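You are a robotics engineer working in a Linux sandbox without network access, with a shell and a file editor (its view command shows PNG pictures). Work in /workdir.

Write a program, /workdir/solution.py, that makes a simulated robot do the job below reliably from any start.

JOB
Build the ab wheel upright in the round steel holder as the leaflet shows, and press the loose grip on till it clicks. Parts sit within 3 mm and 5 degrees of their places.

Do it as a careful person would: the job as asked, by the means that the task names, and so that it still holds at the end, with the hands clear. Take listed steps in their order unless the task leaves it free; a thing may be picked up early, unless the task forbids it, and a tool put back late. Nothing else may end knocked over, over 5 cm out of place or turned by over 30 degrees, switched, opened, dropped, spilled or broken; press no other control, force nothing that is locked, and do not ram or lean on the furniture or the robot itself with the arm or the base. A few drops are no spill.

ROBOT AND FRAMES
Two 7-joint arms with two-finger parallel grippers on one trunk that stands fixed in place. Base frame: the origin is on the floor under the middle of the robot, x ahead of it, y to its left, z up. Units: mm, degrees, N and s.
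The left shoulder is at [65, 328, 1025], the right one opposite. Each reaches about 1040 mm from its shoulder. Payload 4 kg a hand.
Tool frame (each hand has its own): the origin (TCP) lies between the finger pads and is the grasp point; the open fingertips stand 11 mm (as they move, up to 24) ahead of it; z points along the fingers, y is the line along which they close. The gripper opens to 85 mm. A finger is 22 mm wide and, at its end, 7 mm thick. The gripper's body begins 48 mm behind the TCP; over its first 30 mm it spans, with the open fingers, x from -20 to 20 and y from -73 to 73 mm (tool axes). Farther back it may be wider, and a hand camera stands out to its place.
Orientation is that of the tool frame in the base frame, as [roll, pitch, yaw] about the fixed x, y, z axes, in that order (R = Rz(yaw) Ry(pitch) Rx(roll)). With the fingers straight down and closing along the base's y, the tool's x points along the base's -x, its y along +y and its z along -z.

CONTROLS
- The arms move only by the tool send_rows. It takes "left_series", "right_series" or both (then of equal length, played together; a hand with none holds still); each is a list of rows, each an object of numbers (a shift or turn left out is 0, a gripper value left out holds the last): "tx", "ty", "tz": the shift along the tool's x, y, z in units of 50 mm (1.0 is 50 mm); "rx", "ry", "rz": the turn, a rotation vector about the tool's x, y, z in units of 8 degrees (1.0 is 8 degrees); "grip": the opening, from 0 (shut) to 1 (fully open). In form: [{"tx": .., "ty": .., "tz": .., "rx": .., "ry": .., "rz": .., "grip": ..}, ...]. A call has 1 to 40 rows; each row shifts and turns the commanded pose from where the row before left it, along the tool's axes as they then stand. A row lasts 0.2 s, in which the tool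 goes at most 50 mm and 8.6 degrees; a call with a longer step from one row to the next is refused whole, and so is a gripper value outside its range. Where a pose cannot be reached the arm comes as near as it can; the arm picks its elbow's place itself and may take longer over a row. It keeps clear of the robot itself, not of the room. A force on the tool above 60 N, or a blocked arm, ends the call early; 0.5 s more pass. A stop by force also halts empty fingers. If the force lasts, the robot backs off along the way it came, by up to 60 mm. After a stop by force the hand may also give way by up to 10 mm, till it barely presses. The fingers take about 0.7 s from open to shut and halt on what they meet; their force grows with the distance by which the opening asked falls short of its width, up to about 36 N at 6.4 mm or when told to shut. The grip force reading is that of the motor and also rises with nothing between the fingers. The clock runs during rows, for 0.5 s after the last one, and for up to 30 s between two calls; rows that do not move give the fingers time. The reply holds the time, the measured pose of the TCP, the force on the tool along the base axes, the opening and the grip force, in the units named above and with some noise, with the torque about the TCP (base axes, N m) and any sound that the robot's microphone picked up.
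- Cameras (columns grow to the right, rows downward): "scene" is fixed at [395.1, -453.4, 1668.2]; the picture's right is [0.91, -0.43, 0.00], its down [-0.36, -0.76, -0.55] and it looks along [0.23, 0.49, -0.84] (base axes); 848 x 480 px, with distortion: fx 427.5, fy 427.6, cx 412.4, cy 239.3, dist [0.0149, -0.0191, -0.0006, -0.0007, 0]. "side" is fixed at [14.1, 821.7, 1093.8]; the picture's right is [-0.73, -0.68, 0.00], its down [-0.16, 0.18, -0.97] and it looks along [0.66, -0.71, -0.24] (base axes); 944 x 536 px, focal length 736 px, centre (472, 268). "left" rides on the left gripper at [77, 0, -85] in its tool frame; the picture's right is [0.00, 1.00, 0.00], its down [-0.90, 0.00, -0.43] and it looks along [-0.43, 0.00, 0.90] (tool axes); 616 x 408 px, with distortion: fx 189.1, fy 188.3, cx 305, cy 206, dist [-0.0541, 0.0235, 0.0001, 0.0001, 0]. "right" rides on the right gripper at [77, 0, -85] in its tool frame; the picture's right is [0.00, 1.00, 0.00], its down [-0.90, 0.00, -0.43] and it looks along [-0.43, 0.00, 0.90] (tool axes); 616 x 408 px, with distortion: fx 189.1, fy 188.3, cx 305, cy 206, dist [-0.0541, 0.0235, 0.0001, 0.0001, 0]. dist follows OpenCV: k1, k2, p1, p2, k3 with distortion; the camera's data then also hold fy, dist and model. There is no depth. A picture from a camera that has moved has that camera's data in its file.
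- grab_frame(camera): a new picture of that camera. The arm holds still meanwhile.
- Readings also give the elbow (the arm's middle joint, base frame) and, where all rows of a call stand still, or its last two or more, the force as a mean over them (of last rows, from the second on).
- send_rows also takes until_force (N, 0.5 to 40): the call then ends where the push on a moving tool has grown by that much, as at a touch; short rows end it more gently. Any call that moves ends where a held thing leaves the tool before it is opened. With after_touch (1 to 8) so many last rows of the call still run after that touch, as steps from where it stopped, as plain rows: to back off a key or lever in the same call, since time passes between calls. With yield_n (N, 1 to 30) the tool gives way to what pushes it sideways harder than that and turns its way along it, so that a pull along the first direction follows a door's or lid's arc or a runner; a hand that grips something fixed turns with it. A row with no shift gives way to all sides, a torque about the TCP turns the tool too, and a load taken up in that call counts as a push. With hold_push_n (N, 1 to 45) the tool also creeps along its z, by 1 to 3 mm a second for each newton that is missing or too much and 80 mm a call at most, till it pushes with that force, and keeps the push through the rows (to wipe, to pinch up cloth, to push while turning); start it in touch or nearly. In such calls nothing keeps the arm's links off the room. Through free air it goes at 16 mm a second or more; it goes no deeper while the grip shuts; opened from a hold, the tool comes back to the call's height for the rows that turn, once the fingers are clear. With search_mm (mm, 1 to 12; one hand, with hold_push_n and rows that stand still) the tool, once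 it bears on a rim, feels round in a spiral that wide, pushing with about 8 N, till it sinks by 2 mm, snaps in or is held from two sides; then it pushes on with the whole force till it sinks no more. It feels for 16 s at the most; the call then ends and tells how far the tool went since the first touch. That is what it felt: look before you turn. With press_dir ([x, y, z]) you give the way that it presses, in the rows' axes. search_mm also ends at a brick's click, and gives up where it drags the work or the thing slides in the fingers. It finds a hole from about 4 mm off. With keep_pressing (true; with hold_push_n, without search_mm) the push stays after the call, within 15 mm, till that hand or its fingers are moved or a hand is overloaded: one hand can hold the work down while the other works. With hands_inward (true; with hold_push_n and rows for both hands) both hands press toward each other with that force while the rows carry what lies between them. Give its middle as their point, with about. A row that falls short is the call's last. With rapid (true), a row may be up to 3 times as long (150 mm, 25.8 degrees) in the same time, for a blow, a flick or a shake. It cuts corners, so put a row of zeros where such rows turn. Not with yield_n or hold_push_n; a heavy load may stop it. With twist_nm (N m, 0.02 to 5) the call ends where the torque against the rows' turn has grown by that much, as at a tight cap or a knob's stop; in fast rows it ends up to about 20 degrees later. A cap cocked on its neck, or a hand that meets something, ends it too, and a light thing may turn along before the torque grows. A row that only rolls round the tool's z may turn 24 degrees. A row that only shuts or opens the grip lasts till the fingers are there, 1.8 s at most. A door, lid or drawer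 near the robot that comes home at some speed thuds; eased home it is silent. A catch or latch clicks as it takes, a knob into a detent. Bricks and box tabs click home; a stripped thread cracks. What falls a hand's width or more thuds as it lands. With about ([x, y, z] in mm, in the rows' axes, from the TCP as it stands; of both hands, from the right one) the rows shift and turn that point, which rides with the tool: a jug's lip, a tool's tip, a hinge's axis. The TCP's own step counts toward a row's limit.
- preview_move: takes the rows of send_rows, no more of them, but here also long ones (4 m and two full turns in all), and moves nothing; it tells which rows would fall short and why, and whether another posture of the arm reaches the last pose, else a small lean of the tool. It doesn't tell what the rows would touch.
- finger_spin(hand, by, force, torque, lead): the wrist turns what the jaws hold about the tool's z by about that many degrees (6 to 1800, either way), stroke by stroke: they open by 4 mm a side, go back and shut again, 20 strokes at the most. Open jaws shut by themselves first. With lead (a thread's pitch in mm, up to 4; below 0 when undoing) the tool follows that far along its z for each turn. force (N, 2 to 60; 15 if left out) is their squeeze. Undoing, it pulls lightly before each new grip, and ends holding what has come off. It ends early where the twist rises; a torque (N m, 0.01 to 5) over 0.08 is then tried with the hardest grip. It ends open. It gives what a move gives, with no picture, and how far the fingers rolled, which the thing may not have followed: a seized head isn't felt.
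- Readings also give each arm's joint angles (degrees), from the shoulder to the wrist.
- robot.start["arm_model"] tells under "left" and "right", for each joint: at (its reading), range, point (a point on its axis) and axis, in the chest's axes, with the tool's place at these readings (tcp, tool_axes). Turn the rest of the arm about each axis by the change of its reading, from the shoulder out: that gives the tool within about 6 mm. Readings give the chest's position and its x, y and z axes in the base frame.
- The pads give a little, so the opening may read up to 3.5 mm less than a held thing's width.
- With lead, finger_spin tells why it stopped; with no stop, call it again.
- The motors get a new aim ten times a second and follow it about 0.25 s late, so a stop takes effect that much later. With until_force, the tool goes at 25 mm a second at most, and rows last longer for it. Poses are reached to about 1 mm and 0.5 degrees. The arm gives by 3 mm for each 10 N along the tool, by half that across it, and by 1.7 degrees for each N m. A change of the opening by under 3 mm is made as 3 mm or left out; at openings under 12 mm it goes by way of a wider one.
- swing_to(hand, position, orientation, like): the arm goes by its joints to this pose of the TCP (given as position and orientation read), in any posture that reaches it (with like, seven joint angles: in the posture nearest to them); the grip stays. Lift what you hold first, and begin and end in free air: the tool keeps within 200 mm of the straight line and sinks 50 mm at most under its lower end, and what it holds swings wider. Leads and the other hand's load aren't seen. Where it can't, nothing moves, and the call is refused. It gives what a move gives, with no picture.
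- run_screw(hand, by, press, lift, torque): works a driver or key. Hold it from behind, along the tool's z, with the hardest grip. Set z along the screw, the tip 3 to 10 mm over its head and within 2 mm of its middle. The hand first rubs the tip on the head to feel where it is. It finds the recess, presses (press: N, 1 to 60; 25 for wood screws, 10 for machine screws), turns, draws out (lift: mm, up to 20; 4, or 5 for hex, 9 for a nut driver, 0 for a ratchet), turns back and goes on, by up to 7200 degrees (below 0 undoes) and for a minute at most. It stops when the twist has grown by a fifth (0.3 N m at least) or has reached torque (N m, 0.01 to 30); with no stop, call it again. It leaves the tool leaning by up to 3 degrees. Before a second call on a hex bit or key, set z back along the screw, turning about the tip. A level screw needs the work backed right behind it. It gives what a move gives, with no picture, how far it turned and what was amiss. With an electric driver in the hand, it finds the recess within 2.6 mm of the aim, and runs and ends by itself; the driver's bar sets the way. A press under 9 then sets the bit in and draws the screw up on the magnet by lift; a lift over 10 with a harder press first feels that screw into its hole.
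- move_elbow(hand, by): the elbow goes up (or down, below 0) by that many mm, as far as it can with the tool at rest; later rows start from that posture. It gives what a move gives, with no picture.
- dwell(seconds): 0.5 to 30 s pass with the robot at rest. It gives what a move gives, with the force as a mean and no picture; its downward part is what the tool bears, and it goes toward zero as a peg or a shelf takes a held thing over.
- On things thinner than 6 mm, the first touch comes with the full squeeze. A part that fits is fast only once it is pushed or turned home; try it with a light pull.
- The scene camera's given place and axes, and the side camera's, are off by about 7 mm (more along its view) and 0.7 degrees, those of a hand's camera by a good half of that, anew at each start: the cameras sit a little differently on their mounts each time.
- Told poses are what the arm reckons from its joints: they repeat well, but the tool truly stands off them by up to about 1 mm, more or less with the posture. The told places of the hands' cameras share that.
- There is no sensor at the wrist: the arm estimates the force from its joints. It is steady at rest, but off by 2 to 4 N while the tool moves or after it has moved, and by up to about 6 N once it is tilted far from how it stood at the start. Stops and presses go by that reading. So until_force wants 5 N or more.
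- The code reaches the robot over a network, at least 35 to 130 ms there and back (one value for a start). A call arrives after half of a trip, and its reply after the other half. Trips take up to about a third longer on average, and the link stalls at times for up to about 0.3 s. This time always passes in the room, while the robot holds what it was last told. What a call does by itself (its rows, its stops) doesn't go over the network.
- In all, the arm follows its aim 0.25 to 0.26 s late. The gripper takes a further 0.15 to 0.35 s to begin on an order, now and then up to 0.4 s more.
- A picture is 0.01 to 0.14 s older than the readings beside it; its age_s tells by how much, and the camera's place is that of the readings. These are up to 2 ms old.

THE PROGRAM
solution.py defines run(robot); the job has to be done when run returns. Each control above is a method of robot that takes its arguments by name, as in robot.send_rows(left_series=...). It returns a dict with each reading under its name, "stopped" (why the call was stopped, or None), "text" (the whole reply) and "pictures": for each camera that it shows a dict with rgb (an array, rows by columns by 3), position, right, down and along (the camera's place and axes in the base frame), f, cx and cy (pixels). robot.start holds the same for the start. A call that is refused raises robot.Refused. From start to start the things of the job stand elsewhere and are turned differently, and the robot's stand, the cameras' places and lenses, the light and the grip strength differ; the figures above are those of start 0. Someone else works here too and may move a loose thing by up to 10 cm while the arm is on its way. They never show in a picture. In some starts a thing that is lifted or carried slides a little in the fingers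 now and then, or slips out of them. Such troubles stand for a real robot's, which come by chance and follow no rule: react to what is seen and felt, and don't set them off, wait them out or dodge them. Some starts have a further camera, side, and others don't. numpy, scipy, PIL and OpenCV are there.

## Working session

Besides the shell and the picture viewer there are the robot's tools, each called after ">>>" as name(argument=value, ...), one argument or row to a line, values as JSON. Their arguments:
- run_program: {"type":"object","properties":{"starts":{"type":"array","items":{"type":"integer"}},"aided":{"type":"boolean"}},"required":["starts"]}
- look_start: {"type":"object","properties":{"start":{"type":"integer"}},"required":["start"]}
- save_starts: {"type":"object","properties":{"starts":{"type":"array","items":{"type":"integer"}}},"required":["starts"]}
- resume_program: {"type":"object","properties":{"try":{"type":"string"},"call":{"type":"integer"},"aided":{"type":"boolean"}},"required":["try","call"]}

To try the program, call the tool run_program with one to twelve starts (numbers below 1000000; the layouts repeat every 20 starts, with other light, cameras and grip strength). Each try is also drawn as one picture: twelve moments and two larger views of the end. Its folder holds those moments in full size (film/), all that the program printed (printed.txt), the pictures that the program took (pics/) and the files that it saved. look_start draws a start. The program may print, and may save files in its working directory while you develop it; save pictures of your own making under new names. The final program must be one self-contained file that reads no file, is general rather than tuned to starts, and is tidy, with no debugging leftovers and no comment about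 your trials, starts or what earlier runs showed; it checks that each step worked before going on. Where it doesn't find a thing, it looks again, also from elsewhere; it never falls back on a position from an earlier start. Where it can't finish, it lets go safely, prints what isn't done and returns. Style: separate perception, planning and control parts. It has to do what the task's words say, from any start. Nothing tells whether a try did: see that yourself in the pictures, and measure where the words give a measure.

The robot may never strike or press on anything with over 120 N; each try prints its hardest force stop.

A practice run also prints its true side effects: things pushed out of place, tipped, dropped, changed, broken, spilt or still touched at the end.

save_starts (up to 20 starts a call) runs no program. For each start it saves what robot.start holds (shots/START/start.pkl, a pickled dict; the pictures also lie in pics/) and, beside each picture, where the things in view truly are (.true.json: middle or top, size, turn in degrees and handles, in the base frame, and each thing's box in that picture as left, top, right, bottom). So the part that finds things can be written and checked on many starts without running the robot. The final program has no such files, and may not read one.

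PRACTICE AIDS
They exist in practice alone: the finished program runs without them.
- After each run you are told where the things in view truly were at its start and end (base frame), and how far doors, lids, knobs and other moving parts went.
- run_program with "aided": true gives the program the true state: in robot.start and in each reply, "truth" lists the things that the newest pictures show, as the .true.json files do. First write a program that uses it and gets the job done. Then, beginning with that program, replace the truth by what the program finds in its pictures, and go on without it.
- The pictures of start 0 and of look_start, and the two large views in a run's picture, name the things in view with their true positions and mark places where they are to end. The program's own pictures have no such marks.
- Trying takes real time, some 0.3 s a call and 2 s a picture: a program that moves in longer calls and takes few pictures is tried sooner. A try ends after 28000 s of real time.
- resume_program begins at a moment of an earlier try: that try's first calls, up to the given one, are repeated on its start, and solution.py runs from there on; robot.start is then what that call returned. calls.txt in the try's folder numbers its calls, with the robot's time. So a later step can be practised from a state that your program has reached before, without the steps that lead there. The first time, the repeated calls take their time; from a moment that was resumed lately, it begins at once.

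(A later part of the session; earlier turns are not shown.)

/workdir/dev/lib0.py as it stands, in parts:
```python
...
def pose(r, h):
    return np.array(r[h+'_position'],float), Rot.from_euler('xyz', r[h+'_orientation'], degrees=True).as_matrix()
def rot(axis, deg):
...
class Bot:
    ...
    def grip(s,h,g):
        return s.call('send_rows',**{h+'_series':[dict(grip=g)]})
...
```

```bash
cd /workdir; mkdir -p src; cat > src/1_geometry.py <<'E'
"""Builds the ab wheel in its holder: axle, collar, wheel, spacer, wheel, collar, loose grip.

All places are measured with the two hand cameras, by fitting the outlines of the round parts to
the pictures. One hand works, leaning so that the axle passes beside it and each part can be
lowered right down to its seat; the other hand watches. Units: mm, degrees, N.

The file has four parts: geometry, perception, planning and control.
"""
from dataclasses import dataclass, field

import cv2
import numpy as np
from scipy.optimize import least_squares
from scipy.spatial.transform import Rotation


# ==================================================================================================
# Geometry
# ==================================================================================================

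X, Y, UP = np.eye(3)


def unit(v):
    v = np.asarray(v, float)
    return v / np.maximum(np.linalg.norm(v, axis=-1, keepdims=True), 1e-9)


def turn(axis, degrees):
    return Rotation.from_rotvec(unit(axis) * np.radians(degrees)).as_matrix()


def angle_between(a, b):
    return float(np.degrees(np.arccos(np.clip(unit(a) @ unit(b), -1, 1))))


def wrapped(degrees, period=360.0):
    return (degrees + period / 2) % period - period / 2


def bearing(v):
    return float(np.degrees(np.arctan2(v[1], v[0])))


def level(heading):
    """The level unit vector that points toward a heading."""
    return turn(UP, heading) @ X


class Frame:
    """A place and a set of axes. `a @ b` takes a frame or points out of the coordinates of a."""

    def __init__(self, p=(0, 0, 0), axes=None):
        self.p = np.array(p, float)
        self.axes = np.eye(3) if axes is None else np.array(axes, float)

    def __matmul__(self, other):
        if isinstance(other, Frame):
            return Frame(self @ other.p, self.axes @ other.axes)
        return np.asarray(other, float) @ self.axes.T + self.p

    @property
    def z(self):
        return self.axes[:, 2]

    def inverse(self):
        return Frame(-self.p @ self.axes, self.axes.T)

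    def shifted(self, by):
        return Frame(self.p + by, self.axes)

    def pointed(self, direction):
        """The same frame, tipped the shortest way till its z has this direction."""
        tip = turn(np.cross(self.z, direction), angle_between(self.z, direction))
        return Frame(self.p, tip @ self.axes)

    def turn_to(self, other):
        """The rotation vector in degrees, in this frame's axes, that leads to the other's axes."""
        return Rotation.from_matrix(self.axes.T @ other.axes).as_rotvec(degrees=True)

    def toward(self, other, share):
        part = Rotation.from_rotvec(self.turn_to(other) * share, degrees=True).as_matrix()
        return Frame(self.p + (other.p - self.p) * share, self.axes @ part)


def small_motion(values):
    """The frame for three shifts and a rotation vector in degrees."""
    return Frame(values[:3], Rotation.from_rotvec(values[3:6], degrees=True).as_matrix())


@dataclass
class Solid:
    """A box, or a cylinder along z, about the origin of its frame."""
    frame: Frame
    half: np.ndarray
    round: bool = False

    def placed(self, frame):
        return Solid(frame @ self.frame, self.half, self.round)

    def grown(self, by):
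        return Solid(self.frame, self.half + by, self.round)

    def distance(self, points):
        """The distance of each point from the surface, below zero inside."""
        q = np.abs(self.frame.inverse() @ points)
        if self.round:
            q = np.stack([np.hypot(q[:, 0], q[:, 1]) - self.half[0], q[:, 2] - self.half[2]], 1)
        else:
            q = q - self.half
        return np.linalg.norm(np.maximum(q, 0), axis=1) + np.minimum(q.max(1), 0)

    def hides(self, eye, points):
        """Whether the solid lies between the eye and each of the points."""
        back = self.frame.inverse()
        start = back @ eye
        ray = back @ points - start
        ray[np.abs(ray) < 1e-9] = 1e-9
        a, b = (-self.half - start) / ray, (self.half - start) / ray
        enter, leave = np.minimum(a, b).max(1), np.maximum(a, b).min(1)
        if self.round:
            square = (ray[:, :2] ** 2).sum(1)
            middle = -(ray[:, :2] @ start[:2]) / square
            spread = middle ** 2 - (start[:2] @ start[:2] - self.half[0] ** 2) / square
            spread = np.sqrt(np.maximum(spread, 0))
            enter, leave = np.maximum(enter, middle - spread), np.minimum(leave, middle + spread)
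        return np.maximum(enter, 0) < np.minimum(leave, 1)

    def skin(self, spacing=8.0):
        """Points spread over the surface."""
        lines = [np.linspace(-h, h, int(np.ceil(2 * h / spacing)) + 1) for h in self.half]
        grid = np.stack(np.meshgrid(*lines), -1).reshape(-1, 3)
        grid = grid[(np.abs(grid) > self.half - 1e-6).any(1)]
        if self.round:
            grid[:, :2] = unit(grid[:, :2]) * np.abs(grid[:, :2]).max(1, keepdims=True)
        return self.frame @ grid


def cylinder(radius, low, high):
    return Solid(Frame((0, 0, (low + high) / 2)), np.array([radius, radius, (high - low) / 2]), True)


def box(xs, ys, zs):
    spans = np.array([xs, ys, zs], float)
    return Solid(Frame(spans.mean(1)), np.abs(spans[:, 1] - spans[:, 0]) / 2)


def link(start, end, width, thickness):
    """A bar between two (y, z) points, with its width along x."""
    start, end = np.array([0.0, *start]), np.array([0.0, *end])
    half = np.array([width, thickness, np.linalg.norm(end - start) + thickness]) / 2
    return Solid(Frame((start + end) / 2).pointed(end - start), half)


# --- the hand, in its tool frame

FULL_OPENING = 85.0
FINGER_WIDTH = 22.0
CAMERA_PLACE = np.array([77.0, 0.0, -85.0])


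def fingertip_reach(opening):
    """How far the fingertips stand ahead of the TCP; they swing on 57 mm links."""
    return 24.0 - 57.0 + np.sqrt(57.0 ** 2 - (opening / 2 - 6.0) ** 2)


def hand_solids(opening, with_camera=True):
    tip, pad = fingertip_reach(opening), opening / 2
    solids = [box((-20, 20), (-42, 42), (-100, -47)), cylinder(38, -165, -98),
              cylinder(46, -310, -165), box((-57, -30), (-21, 21), (-122, -82))]
    if with_camera:
        solids += [Solid(Frame((83, 0, -98), turn(Y, -25.5)), np.array([14.0, 21.0, 14.0])),
                   box((38, 75), (-12, 12), (-126, -106)), box((38, 92), (-48, 48), (-185, -132))]
    for s in (-1, 1):
        solids += [box((-11, 11), (s * pad, s * (pad + 7)), (tip - 38, tip)),
                   box((-8, 8), (s * (pad + 7), s * (pad + 13)), (tip - 38, tip - 7)),
                   link((s * 13, -74), (s * (pad + 7), tip - 43), 36, 12),
                   link((s * (pad + 8), tip - 42), (s * (pad + 26), tip - 45), 30, 13),
                   link((s * (61 + 0.08 * opening), -63 - 0.25 * opening),
                        (s * (pad + 26), tip - 46), 36, 12)]
    return solids


def leaning(heading, lean):
    """Tool axes with the fingers leaning from straight down toward a heading, camera ahead."""
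    return turn(UP, heading) @ turn(X, 180) @ turn(Y, lean)


# --- the things of the job; each one's frame lies in the middle of its foot, with z along its axis

# A tint is a mix of the colour channels that is high on a surface and drops at its edges.
RED, YELLOW, BLUE = (1, -1, 0), (0.5, 0.5, -1), (-1, 0, 1)
WHITE, BLACK = (0.33, 0.33, 0.33), (-0.33, -0.33, -0.33)
STEEL = (-1.5, 0, 1.5)


@dataclass(frozen=True)
class Rim:
    """The outer or inner edge of a flat face that looks along +z."""
    radius: float
    height: float
    tint: tuple
    inner: bool = False


@dataclass(frozen=True)
class Outline:
    """The silhouette of a cylinder: its two sides, and those of its ends that are named."""
    radius: float
    low: float
    high: float
    tint: tuple
    ends: tuple = ("low", "high")


@dataclass(eq=False)
class Kind:
    name: str
    height: float
    solids: list
    edges: list
    marks: list = field(default_factory=list)    # (radius, height, colour) seen on the top face

    @property
    def radius(self):
        return max(solid.half[0] for solid in self.solids)

    def solids_at(self, frame):
        return [solid.placed(frame) for solid in self.solids]


HOLDER = Kind("holder", 62, [cylinder(66, 0, 12), cylinder(24, 12, 62)],
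              [Outline(66, 0, 12, STEEL)], [(55, 12, "grey")])
AXLE = Kind("axle", 243, [cylinder(16, 0, 95), cylinder(21, 95, 101), cylinder(9.5, 101, 243)],
            [Outline(16, 0, 95, BLUE, ("low",)), Outline(21, 95, 101, BLACK)])
GRIP = Kind("loose grip", 101, [cylinder(21, 0, 6), cylinder(16, 6, 101)],
            [Outline(16, 6, 101, BLUE, ("high",)), Outline(21, 0, 6, BLACK)])
COLLAR = Kind("collar", 14, [cylinder(18, 0, 14)],
              [Rim(18, 14, WHITE), Rim(10, 14, WHITE, True)], [(14, 14, "white")])
SPACER = Kind("spacer", 14, [cylinder(24, 0, 14)],
              [Rim(24, 14, YELLOW), Rim(10, 14, YELLOW, True)], [(17, 14, "yellow")])
WHEEL = Kind("wheel", 26, [cylinder(78, 0, 26)],
             [Rim(69, 26, RED), Rim(10, 26, RED, True)], [(65.5, 26, "red"), (15, 26, "red")])

TABLE_HEIGHT = 760.0      # only a first guess: heights are measured
TRAY_FLOOR = 4.0          # above the table
HOLDER_FLOOR = 14.0       # the bottom of the holder's bore, above its foot
FLANGE_TOP = 101.0        # where the stack begins, above the axle's foot
SPOKE_ANGLE = 60.0
SPOKE_WIDTH = 10.0
E
cat > src/2_perception.py <<'E'


# ==================================================================================================
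# Perception
# ==================================================================================================

class View:
    """A picture from a hand's camera, with the place that it was taken from."""

    def __init__(self, picture, mount, in_the_way=()):
        axes = np.array([picture["right"], picture["down"], picture["along"]], float).T
        self.told = Frame(picture["position"], Rotation.from_matrix(axes).as_matrix())
        self.frame = self.told @ mount
        self.focal = np.array([picture["f"], picture.get("fy", picture["f"])], float)
        self.centre = np.array([picture["cx"], picture["cy"]], float)
        self.distortion = np.array(picture.get("dist", np.zeros(5)), float)
        image = np.asarray(picture["rgb"], np.float32)[..., :3]
        self.image = image * np.float32(180.0 / max(np.percentile(image.mean(2), 90), 20.0))
        self.in_the_way = list(in_the_way)

    def project(self, points, frame=None):
        q = (frame or self.frame).inverse() @ points
        depth = np.maximum(q[..., 2], 1e-3)
        x, y = np.clip(q[..., 0] / depth, -4, 4), np.clip(q[..., 1] / depth, -4, 4)
        k1, k2, p1, p2, k3 = self.distortion
        r2 = x * x + y * y
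        gain = 1 + r2 * (k1 + r2 * (k2 + r2 * k3))
        bent = np.stack([x * gain + 2 * p1 * x * y + p2 * (r2 + 2 * x * x),
                         y * gain + 2 * p2 * x * y + p1 * (r2 + 2 * y * y)], -1)
        return bent * self.focal + self.centre

    def point_at(self, pixel, height):
        """The point at this height that a pixel shows."""
        bent = (np.asarray(pixel, float) - self.centre) / self.focal
        straight = cv2.undistortPoints(bent.reshape(1, 1, 2), np.eye(3), self.distortion).ravel()
        ray = self.frame.axes @ np.append(straight, 1.0)
        return self.frame.p + ray * (height - self.frame.p[2]) / min(ray[2], -1e-3)

    def colours(self, pixels):
        """The colours at a two-dimensional array of pixels."""
        return cv2.remap(self.image, pixels.astype(np.float32), None, cv2.INTER_LINEAR)

    def shows(self, points, solids=()):
        """Which points are in the picture and hidden neither by a hand nor by these solids."""
        pixels = self.project(points)
        seen = ((pixels > 3) & (pixels < np.array(self.image.shape[1::-1]) - 4)).all(1)
        for solid in [*self.in_the_way, *solids]:
            seen[seen] = ~solid.hides(self.frame.p, points[seen])
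        return seen


def has_colour(rgb, name):
    r, g, b = np.moveaxis(rgb / (rgb.max(-1, keepdims=True) + 15), -1, 0)
    if name == "red":
        return (r - np.maximum(g, b) > 0.3) & (np.abs(g - b) < 0.25)
    if name == "yellow":
        return (g - b > 0.33) & (r - g < 0.4) & (r > 0.9 * g)
    if name == "blue":
        return (b - r > 0.33) & (b - g > 0.2)
    plain = np.abs(r - b) < 0.28
    return plain & (rgb.mean(-1) > (110 if name == "white" else 35))


def circle(radius, height, count):
    """Points on a circle about z, and the outward direction at each."""
    angles = (np.arange(count) + 0.5) * 2 * np.pi / count
    outward = np.stack([np.cos(angles), np.sin(angles), np.zeros(count)], 1)
    return outward * radius + UP * height, outward


def edge_samples(edge, eye):
    """Points on an edge as it is seen from the eye, each with its tangent and the way off the thing."""
    count = int(np.clip(2.5 * edge.radius, 28, 96))
    if isinstance(edge, Rim):
        points, outward = circle(edge.radius, edge.height, count)
        if eye[2] > edge.height:
            yield points, np.cross(UP, outward), -outward if edge.inner else outward
        return
    for end in edge.ends:
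        height, way = (edge.low, -1) if end == "low" else (edge.high, 1)
        points, outward = circle(edge.radius, height, count)
        wall_seen = ((eye - points) * outward).sum(1) > 0
        on = wall_seen != ((eye[2] - height) * way > 0)
        yield points[on], np.cross(UP, outward[on]), outward[on] + way * UP
    distance = np.hypot(eye[0], eye[1])
    heights = np.arange(edge.low + 6, edge.high - 5.9, 3.5)
    if distance > edge.radius * 1.05 and len(heights) > 1:
        for side in (-1, 1):
            outward = level(bearing(eye) + side * np.degrees(np.arccos(edge.radius / distance)))
            points = outward * edge.radius + heights[:, None] * UP
            yield points, np.tile(UP, (len(points), 1)), np.tile(outward, (len(points), 1))


@dataclass
class Matches:
    """Points on a thing's edges, and where one picture shows each along the edge's normal."""
    view: View
    local: np.ndarray
    normals: np.ndarray
    pixels: np.ndarray
    contrast: np.ndarray

    def misses(self, frame, camera=None):
        return ((self.view.project(frame @ self.local, camera) - self.pixels) * self.normals).sum(1)


def match_edges(view, kind, frame, reach, others=()):
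    """Looks up to `reach` pixels to either side of the expected edges; None if too few are in view."""
    eye = frame.inverse() @ view.frame.p
    groups = [(*group, np.tile(edge.tint, (len(group[0]), 1)))
              for edge in kind.edges for group in edge_samples(edge, eye)]
    if not groups:
        return None
    local, tangents, ways, tints = (np.concatenate(column) for column in zip(*groups))
    solids = [s.grown(-0.6) for s in kind.solids_at(frame)] + [s.grown(-0.6) for s in others]
    seen = view.shows(frame @ local, solids)
    if seen.sum() < 10:
        return None
    local, tangents, ways, tints = local[seen], tangents[seen], ways[seen], tints[seen]

    pixels = view.project(frame @ local)
    along = unit(view.project(frame @ (local + 0.1 * tangents)) - pixels)
    normals = along[:, ::-1] * (1, -1)
    off = view.project(frame @ (local + 0.1 * ways)) - pixels
    normals *= np.where((off * normals).sum(1) < 0, -1, 1)[:, None]

    steps = np.arange(-reach - 1.5, reach + 1.6, 0.5)
    lines = pixels[:, None] + steps[:, None] * normals[:, None]
    colours = sum(view.colours(lines + k * along[:, None]) for k in (-0.8, 0, 0.8)) / 3
    levels = np.einsum("nsc,nc->ns", colours, tints)
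    drop = levels[:, :-4] - levels[:, 4:]
    before, here, after, steps = drop[:, :-2], drop[:, 1:-1], drop[:, 2:], steps[3:-3]
    peaks = np.where((here >= before) & (here > after), np.maximum(here, 0), 0)
    best = np.arange(len(local)), (peaks * np.exp(-0.5 * (steps / reach) ** 2)).argmax(1)
    bend = np.minimum(before[best] - 2 * here[best] + after[best], -1e-6)
    offsets = steps[best[1]] + np.clip(0.25 * (before[best] - after[best]) / bend, -0.25, 0.25)
    return Matches(view, local, normals, pixels + offsets[:, None] * normals, peaks[best])


@dataclass
class Fit:
    frame: Frame
    support: float    # the share of the expected edge that was found, in the poorest picture


def fit_pose(kind, guess, views, spread, axes=None, reach=6.0, others=(), slack=0.4):
    """Moves a thing from a guess till its edges lie on those in the pictures.

    spread: how far it may be from the guess, as shifts along and turns about `axes`.
    slack: how far each camera but the first may be from its told place, one figure or one a view.
    """
    pivot = Frame(guess @ (UP * kind.height / 2), axes)
    attached = pivot.inverse() @ guess
    slack = np.broadcast_to(slack, len(views))
    spread = np.concatenate([spread, np.repeat(slack[1:], 3)])

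    def pose(values):
        return pivot @ small_motion(values) @ attached

    def misses(values, matched):
        shifts = np.concatenate([np.zeros(3), values[6:]]).reshape(-1, 3)
        frame = pose(values)
        return [m.misses(frame.shifted(shift)) for m, shift in zip(matched, shifts) if m]

    values, matched = np.zeros(len(spread)), []
    for width in (reach, reach, (reach + 2) / 2, 2.0, 2.0):
        shifts = np.concatenate([np.zeros(3), values[6:]]).reshape(-1, 3)
        matched = [match_edges(view, kind, pose(values).shifted(shift), width, others)
                   for view, shift in zip(views, shifts)]
        if not any(matched):
            return Fit(guess, 0.0)
        trust = np.concatenate([np.minimum(m.contrast / 25, 1) * 250 / max(len(m.local), 60)
                                for m in matched if m])
        miss = np.concatenate(misses(values, matched))
        slopes = np.stack([np.concatenate(misses(values + 0.01 * step, matched)) - miss
                           for step in np.eye(len(values))], 1) / 0.01
        change = np.zeros(len(values))
        for scale in np.geomspace(width, max(width / 6, 0.4), 5):
            weights = trust / (1 + ((miss + slopes @ change) / scale) ** 2) ** 2
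            change = -np.linalg.solve((slopes.T * weights) @ slopes + np.diag(spread ** -2.0),
                                      slopes.T @ (weights * miss) + values / spread ** 2)
        values = values + change
    shares = [np.mean((np.abs(miss) < 0.9) & (m.contrast > 8))
              for miss, m in zip(misses(values, matched), filter(None, matched))]
    return Fit(pose(values), float(min(shares)))


def colour_share(view, kind, frame, others=()):
    """The share of the thing's marked surface that has its colour in the picture."""
    hits = []
    for radius, height, colour in kind.marks:
        points = frame @ circle(radius, height, 24)[0]
        points = points[view.shows(points, [s.grown(-0.6) for s in (*kind.solids_at(frame), *others)])]
        if len(points):
            hits += list(has_colour(view.colours(view.project(points)[None]), colour)[0])
    return float(np.mean(hits)) if hits else float(not kind.marks)


def spoke_heading(view, frame):
    """Turns a wheel's frame about its axis till x runs along a spoke."""
    rings = [circle(radius, WHEEL.height - 2, 180) for radius in range(28, 58, 4)]
    points, outward = (np.concatenate(column) for column in zip(*rings))
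    seen = view.shows(frame @ points)
    redness = view.colours(view.project(frame @ points)[None])[0] @ RED
    phases = np.arctan2(outward[:, 1], outward[:, 0]) * 360 / SPOKE_ANGLE
    redness = np.maximum(redness - np.percentile(redness[seen], 70), 0) if seen.any() else redness
    wave = (redness * seen * np.exp(1j * phases)).sum()
    return frame @ Frame(axes=turn(UP, np.degrees(np.angle(wave)) * SPOKE_ANGLE / 360))


def flat_candidates(view, kind, floor, count=6):
    """Places where the picture, laid flat at the height of the thing's face, shows its rims."""
    rims = [e if isinstance(e, Rim) else Rim(e.radius, e.high, e.tint) for e in kind.edges]
    cell, half = 2.0, 260
    steps = np.arange(-half, half + 1) * cell
    ground = np.stack(np.meshgrid(steps, steps, [0.0], indexing="ij"), -1)[:, :, 0]
    ground = ground + (*view.frame.p[:2], floor + rims[0].height)
    flat = cv2.GaussianBlur(view.colours(view.project(ground)), (0, 0), 0.8)
    score = np.zeros(flat.shape[:2], np.float32)
    for rim in rims:
        slope_x, slope_y = np.gradient(flat @ np.float32(rim.tint))
        for point, outward in zip(*circle(rim.radius / cell, 0, 24)):
            drop = (slope_x * outward[0] + slope_y * outward[1]) * (1 if rim.inner else -1)
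            shift = np.float32([[1, 0, -point[1]], [0, 1, -point[0]]])
            score += cv2.warpAffine(np.tanh(drop / 6).astype(np.float32), shift, score.shape) * rim.radius
    peaks = np.argwhere((score == cv2.dilate(score, np.ones((11, 11)))) & (score > 0))
    peaks = peaks[np.argsort(-score[peaks[:, 0], peaks[:, 1]])[:count]]
    return [Frame((*ground[i, j, :2], floor)) for i, j in peaks]


def foam_candidates(view, kind, floor):
    """Standing and lying poses in which the thing's foam would cover a blue patch of the picture."""
    foam, flange = kind.edges
    middle = (foam.low + foam.high) / 2
    corners = np.concatenate([circle(foam.radius, h, 16)[0] for h in (foam.low, foam.high)])
    flange_points = circle(flange.radius - 2, (flange.low + flange.high) / 2, 12)[0]
    blue = has_colour(view.image, "blue").astype(np.uint8)
    count, labels, stats, centres = cv2.connectedComponentsWithStats(blue)
    poses = [(UP, middle)] + [(level(heading), flange.radius) for heading in range(0, 360, 8)]
    found = []
    for label in range(1, count):
        if stats[label, cv2.CC_STAT_AREA] < 100:
            continue
        patch, rated = labels == label, []
        for axis, height in poses:
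            frame = Frame(view.point_at(centres[label], floor + height) - middle * axis).pointed(axis)
            cover = np.zeros(blue.shape, np.uint8)
            pixels = np.clip(view.project(frame @ corners), -2000, 2000)
            cv2.fillConvexPoly(cover, cv2.convexHull(np.round(pixels).astype(np.int32)), 1)
            shared = np.count_nonzero(cover[patch])
            overlap = shared / (np.count_nonzero(cover) + stats[label, cv2.CC_STAT_AREA] - shared)
            dark = np.mean(view.colours(view.project(frame @ flange_points)[None]).max(-1) < 70)
            rated.append((overlap + 0.3 * dark, overlap, frame))
        best = [rated[0]] + sorted(rated[1:], key=lambda r: -r[0])[:3]
        found += [frame for _, overlap, frame in best if overlap > 0.4]
    return found


RESTING = np.array([15, 15, 3, 3, 3, 3.0])    # how far a thing at rest may be from a first guess


def detect(view, kind, floor, others=()):
    """All the things of a kind that a picture shows on the table, the clearest first."""
    guesses = (foam_candidates if kind in (AXLE, GRIP) else flat_candidates)(view, kind, floor)
    fits = [fit_pose(kind, guess, [view], RESTING, reach=4.0, others=others) for guess in guesses]
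    found = []
    for fit in sorted(fits, key=lambda f: -f.support):
        middle = UP * kind.height / 2
        if (fit.support > 0.55 and colour_share(view, kind, fit.frame, others) > 0.7
                and all(np.linalg.norm(fit.frame @ middle - f.frame @ middle) > 30 for f in found)):
            found.append(fit)
    return found
E
cat > dev/t1.py <<'E'
import sys,json,glob,pickle,time
exec(open('src/1_geometry.py').read()+open('src/2_perception.py').read())
np.set_printoptions(precision=1,suppress=True)
NAMES={'steel axle holder':HOLDER,'ab wheel axle':AXLE,'collar':COLLAR,'spoked wheel':WHEEL,'spacer':SPACER,'loose foam grip':GRIP}
def tool_of(r,h): return Frame(r[h+'_position'],Rotation.from_euler('xyz',r[h+'_orientation'],degrees=True).as_matrix())
if __name__=='__main__':
  for s in sys.argv[1:]:
    st=pickle.load(open(f'shots/{s}/start.pkl','rb'))
    T={}
    for f in glob.glob(f'shots/{s}/pics/*.true.json'):
        for t in json.load(open(f))['things']:
            if t['name'] in NAMES: T[(t['name'],tuple(t['centre']))]=t
    for h in ('left','right'):
        way=[x.placed(tool_of(st,h)).grown(1.5) for x in hand_solids(85,False)]
        v=View(st['pictures'][h],Frame(),way); out=[]; t0=time.time()
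        for name,k in NAMES.items():
            for f in detect(v,k,760 if k is HOLDER else 764):
                c=f.frame@(UP*k.height/2)
                d=min([np.linalg.norm(c-t['centre']) for t in T.values() if t['name']==name])
                out.append(f"{k.name[:3]}:{f.support:.2f}/{d:.0f}"+('!!'+str(c.round()) if d>15 else ''))
        print(s,h[0],f'{time.time()-t0:.1f}s',' '.join(out))
E
python3 dev/t1.py $(seq 0 19)
```

```text
0 l 1.2s hol:1.00/8 axl:0.99/8 axl:0.70/145!![659. 529. 783.] col:1.00/5 whe:1.00/6 whe:1.00/13 spa:0.99/5 loo:0.99/725!![659. 452. 784.]
0 r 1.4s hol:1.00/4 axl:0.91/728!![ 568. -339.  785.] axl:0.89/22!![663. 402. 783.] axl:0.74/635!![ 469. -224.  786.] axl:0.62/674!![ 505. -267.  884.] col:1.00/5 col:0.90/9 whe:1.00/3 whe:1.00/5 spa:1.00/9 loo:1.00/12 loo:0.92/745!![661. 472. 783.] loo:0.91/52!![ 520. -284.  784.]
1 l 1.2s hol:1.00/9 axl:0.94/10 axl:0.60/147!![697. 480. 784.] col:1.00/10 whe:0.98/10 spa:1.00/9 loo:0.90/729!![698. 403. 779.]
1 r 1.6s hol:1.00/9 axl:0.82/11 axl:0.68/633!![ 504. -268.  784.] axl:0.62/728!![ 608. -388.  785.] axl:0.55/677!![ 542. -316.  885.] col:1.00/2 whe:0.98/11 whe:0.90/9 spa:0.95/19!![533. 410. 770.] loo:0.77/722!![702. 394. 783.] loo:0.71/3 loo:0.62/35!![ 547. -319.  783.]
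2 l 1.6s hol:0.97/8 axl:1.00/10 axl:0.98/155!![715. 388. 783.] axl:0.84/694!![ 511. -426.  885.] axl:0.75/792!![ 544. -542.  787.] axl:0.57/663!![ 503. -399.  786.] col:1.00/2 whe:1.00/12 whe:0.98/5 spa:0.99/3 loo:0.99/18!![ 509. -416.  811.] loo:0.98/745!![712. 317. 783.] loo:0.78/72!![ 524. -469.  787.]
2 r 1.6s hol:0.93/6 axl:0.94/9 axl:0.64/678!![ 526. -414.  883.] axl:0.55/622!![ 497. -353.  785.] col:1.00/5 col:0.97/8 col:0.59/354!![ 862. -178.  770.] whe:1.00/11 whe:1.00/13 spa:1.00/7 loo:0.90/735!![705. 308. 780.] loo:0.72/5
3 l 1.7s hol:0.99/12 axl:0.92/10 axl:0.80/140!![556. 320. 788.] col:1.00/9 whe:1.00/11 spa:1.00/10 loo:0.91/719!![555. 242. 783.]
3 r 2.0s hol:1.00/10 axl:0.74/10 col:1.00/10 col:1.00/9 col:0.67/557!![893. -80. 771.] whe:1.00/15!![422. 151. 763.] whe:0.99/14
4 l 1.4s hol:1.00/10 axl:0.81/8 axl:0.60/143!![602. 477. 782.] col:1.00/7 whe:0.98/12 spa:1.00/8 loo:0.79/723!![603. 400. 781.]
4 r 1.4s hol:1.00/9 axl:0.59/674!![ 434. -312.  883.] axl:0.56/1086!![ 934. -700.  786.] col:0.97/8 whe:1.00/14 whe:0.99/15 loo:0.77/6 loo:0.61/588!![ 864. -702.  786.] loo:0.55/740!![603. 418. 782.]
5 l 1.3s hol:1.00/7 hol:0.98/197!![444. 227. 787.] axl:0.88/9 axl:0.78/146!![581. 416. 781.] col:1.00/2 whe:1.00/4 spa:1.00/5 loo:0.88/727!![575. 339. 785.]
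5 r 1.6s hol:1.00/4 axl:0.86/11 axl:0.61/679!![ 382. -376.  883.] axl:0.60/623!![ 381. -324.  784.] col:1.00/3 col:0.97/4 whe:1.00/10 whe:1.00/10 spa:1.00/5 loo:0.79/9 loo:0.59/44!![ 382. -390.  783.]
6 l 1.2s hol:1.00/7 axl:0.95/7 axl:0.62/145!![559. 377. 787.] col:1.00/6 whe:1.00/10 spa:0.97/6 loo:0.89/732!![558. 299. 781.]
6 r 1.6s hol:1.00/5 axl:0.97/8 axl:0.73/638!![ 379. -381.  784.] axl:0.60/688!![ 384. -428.  884.] col:1.00/4 col:1.00/6 whe:1.00/9 whe:1.00/8 spa:0.91/6 loo:1.00/8 loo:0.91/737!![555. 305. 781.] loo:0.70/46!![ 384. -445.  782.]
7 l 1.2s hol:1.00/10 axl:0.97/8 axl:0.72/142!![567. 365. 780.] col:1.00/8 whe:1.00/12 spa:1.00/9 loo:0.87/724!![562. 290. 782.]
7 r 1.6s hol:1.00/7 axl:0.98/15 axl:0.73/636!![ 363. -380.  783.] axl:0.61/686!![ 366. -426.  884.] col:1.00/8 col:0.99/9 col:0.59/350!![ 713. -182.  770.] whe:1.00/8 whe:0.95/7 spa:1.00/11 loo:1.00/10 loo:0.68/754!![564. 321. 782.]
8 l 1.1s hol:1.00/7 axl:1.00/8 axl:0.66/144!![701. 378. 782.] col:1.00/8 col:0.66/235!![720. 121. 770.] whe:1.00/9 spa:1.00/8 loo:0.99/735!![702. 301. 780.]
8 r 1.3s hol:1.00/9 hol:0.75/480!![ 849. -501.  791.] axl:0.94/19!![706. 251. 780.] axl:0.67/681!![ 546. -421.  883.] axl:0.59/643!![ 516. -380.  783.] col:1.00/9 whe:1.00/15 whe:1.00/13 loo:0.97/11 loo:0.59/44!![ 554. -431.  782.]
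9 l 1.2s hol:0.99/3 axl:1.00/5 axl:0.70/149!![656. 483. 780.] col:1.00/3 whe:1.00/7 spa:1.00/4 loo:0.98/734!![655. 406. 782.]
9 r 1.4s hol:1.00/4 axl:0.93/11 axl:0.56/625!![ 449. -257.  784.] col:1.00/4 col:0.62/188!![745. 376. 770.] whe:1.00/7 whe:0.98/5 loo:0.83/740!![652. 413. 782.] loo:0.81/3
10 l 1.1s hol:1.00/4 axl:0.95/8 col:1.00/2 whe:1.00/5 whe:1.00/11 spa:1.00/2 loo:0.88/745!![561. 308. 783.]
10 r 1.6s hol:1.00/3 axl:0.95/15 axl:0.67/643!![ 406. -389.  784.] axl:0.62/691!![ 415. -433.  884.] axl:0.57/1073!![ 869. -791.  784.] col:1.00/5 col:0.99/2 whe:1.00/10 whe:0.98/4 spa:1.00/5 loo:1.00/5 loo:0.66/44!![ 418. -450.  782.] loo:0.63/758!![561. 322. 783.]
11 l 1.3s hol:1.00/7 hol:0.91/228!![380. 184. 779.] axl:0.97/7 axl:0.72/148!![507. 382. 780.] col:1.00/3 whe:1.00/6 spa:1.00/2 loo:0.89/730!![506. 306. 785.]
11 r 1.9s hol:1.00/7 axl:0.91/14 axl:0.56/670!![ 334. -408.  884.] col:1.00/6 col:1.00/5 whe:1.00/12 whe:0.97/9 spa:1.00/5 loo:0.81/7 loo:0.72/741!![507. 317. 782.]
12 l 1.2s hol:1.00/3 axl:0.99/5 axl:0.69/149!![724. 321. 781.] col:1.00/4 whe:1.00/6 spa:1.00/5 loo:0.97/721!![714. 244. 783.]
12 r 1.2s hol:1.00/5 axl:0.93/21!![711. 192. 784.] axl:0.73/722!![ 579. -538.  778.] axl:0.62/666!![ 533. -463.  885.] axl:0.62/57!![712. 229. 786.] axl:0.58/627!![ 507. -422.  785.] col:1.00/4 col:0.70/190!![707. 104. 771.] whe:1.00/2 whe:1.00/8 loo:0.99/9 loo:0.75/49!![ 545. -484.  782.] loo:0.66/744!![719. 266. 783.]
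13 l 1.3s hol:1.00/6 axl:0.98/5 axl:0.69/151!![654. 485. 783.] col:1.00/4 whe:1.00/9 spa:1.00/5 loo:0.96/735!![654. 407. 783.]
13 r 1.6s hol:1.00/7 axl:0.94/6 axl:0.71/635!![ 474. -276.  783.] axl:0.58/742!![ 538. -399.  785.] axl:0.56/667!![ 491. -306.  884.] col:1.00/4 col:0.99/5 whe:1.00/10 whe:1.00/9 spa:1.00/5 loo:0.96/5 loo:0.87/735!![653. 408. 781.] loo:0.69/41!![ 500. -328.  782.]
14 l 1.6s hol:1.00/12 axl:0.87/9 axl:0.65/150!![558. 434. 782.] col:1.00/8 whe:1.00/12 whe:0.95/13 spa:1.00/9 loo:0.87/732!![560. 353. 780.] loo:0.59/33!![ 391. -369.  784.]
14 r 1.9s hol:1.00/2 axl:0.67/763!![ 384. -460.  781.] axl:0.64/30!![555. 313. 783.] axl:0.62/687!![ 384. -376.  883.] axl:0.61/623!![ 382. -315.  785.] col:1.00/10 col:1.00/2 whe:1.00/8 whe:1.00/7 spa:1.00/9 loo:0.93/9 loo:0.66/46!![ 384. -392.  784.] loo:0.61/759!![555. 382. 783.]
15 l 1.4s hol:1.00/12 axl:0.86/12 col:1.00/9 whe:1.00/16!![481. 239. 763.] whe:1.00/18!![ 524. -230.  765.] spa:1.00/10 loo:0.84/732!![607. 350. 778.]
15 r 1.6s hol:1.00/4 axl:0.94/9 axl:0.69/633!![ 426. -324.  784.] axl:0.62/767!![ 448. -467.  785.] axl:0.57/684!![ 433. -372.  884.] col:1.00/4 col:0.95/2 whe:1.00/6 whe:0.97/4 spa:1.00/3 loo:0.73/7 loo:0.72/750!![607. 369. 783.] loo:0.72/46!![ 436. -393.  784.]
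16 l 1.4s hol:1.00/7 axl:0.84/10 axl:0.69/148!![559. 432. 780.] col:1.00/5 whe:1.00/10 whe:1.00/14 spa:0.77/6 loo:0.79/733!![558. 352. 782.]
16 r 1.2s hol:1.00/7 axl:0.82/8 axl:0.61/632!![ 376. -323.  783.] axl:0.57/686!![ 376. -372.  884.] col:1.00/6 col:0.93/9 whe:1.00/10 whe:0.90/10 spa:0.89/9 loo:0.71/11 loo:0.63/43!![ 376. -390.  784.]
17 l 0.9s hol:1.00/11 axl:0.94/9 axl:0.70/144!![599. 378. 779.] col:1.00/10 whe:1.00/10 spa:1.00/10 loo:0.92/726!![596. 301. 783.]
17 r 1.0s hol:1.00/3 axl:0.87/7 axl:0.72/630!![ 435. -374.  785.] axl:0.61/757!![ 474. -512.  785.] axl:0.59/681!![ 450. -423.  884.] col:1.00/4 col:0.96/8 whe:0.98/7 whe:0.96/6 spa:1.00/8 loo:0.76/6 loo:0.72/734!![599. 308. 783.] loo:0.72/43!![ 454. -440.  785.]
18 l 0.9s hol:0.96/12 axl:0.96/9 axl:0.62/140!![683. 303. 781.] col:1.00/8 whe:1.00/11 spa:1.00/8 loo:0.93/709!![672. 228. 784.]
18 r 1.0s hol:1.00/10 axl:0.75/10 axl:0.73/609!![ 468. -413.  784.] axl:0.58/721!![ 526. -544.  785.] col:0.95/14 col:0.90/11 whe:0.89/9 whe:0.86/11 spa:0.86/12 loo:0.70/36!![ 494. -473.  783.] loo:0.67/711!![662. 233. 782.] loo:0.58/12
19 l 0.8s hol:1.00/11 axl:0.97/8 axl:0.71/143!![604. 469. 785.] col:1.00/8 whe:1.00/9 spa:1.00/8 loo:0.95/722!![602. 391. 784.]
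19 r 1.3s hol:1.00/5 axl:0.94/13 axl:0.63/1055!![ 928. -679.  785.] axl:0.58/671!![ 431. -316.  884.] axl:0.56/612!![ 414. -256.  784.] col:1.00/6 col:0.99/6 col:0.56/124!![611. 341. 771.] whe:1.00/10 whe:1.00/8 spa:1.00/6 loo:0.79/5 loo:0.72/742!![607. 410. 783.] loo:0.64/577!![ 865. -684.  786.] loo:0.57/33!![ 431. -323.  784.]
```

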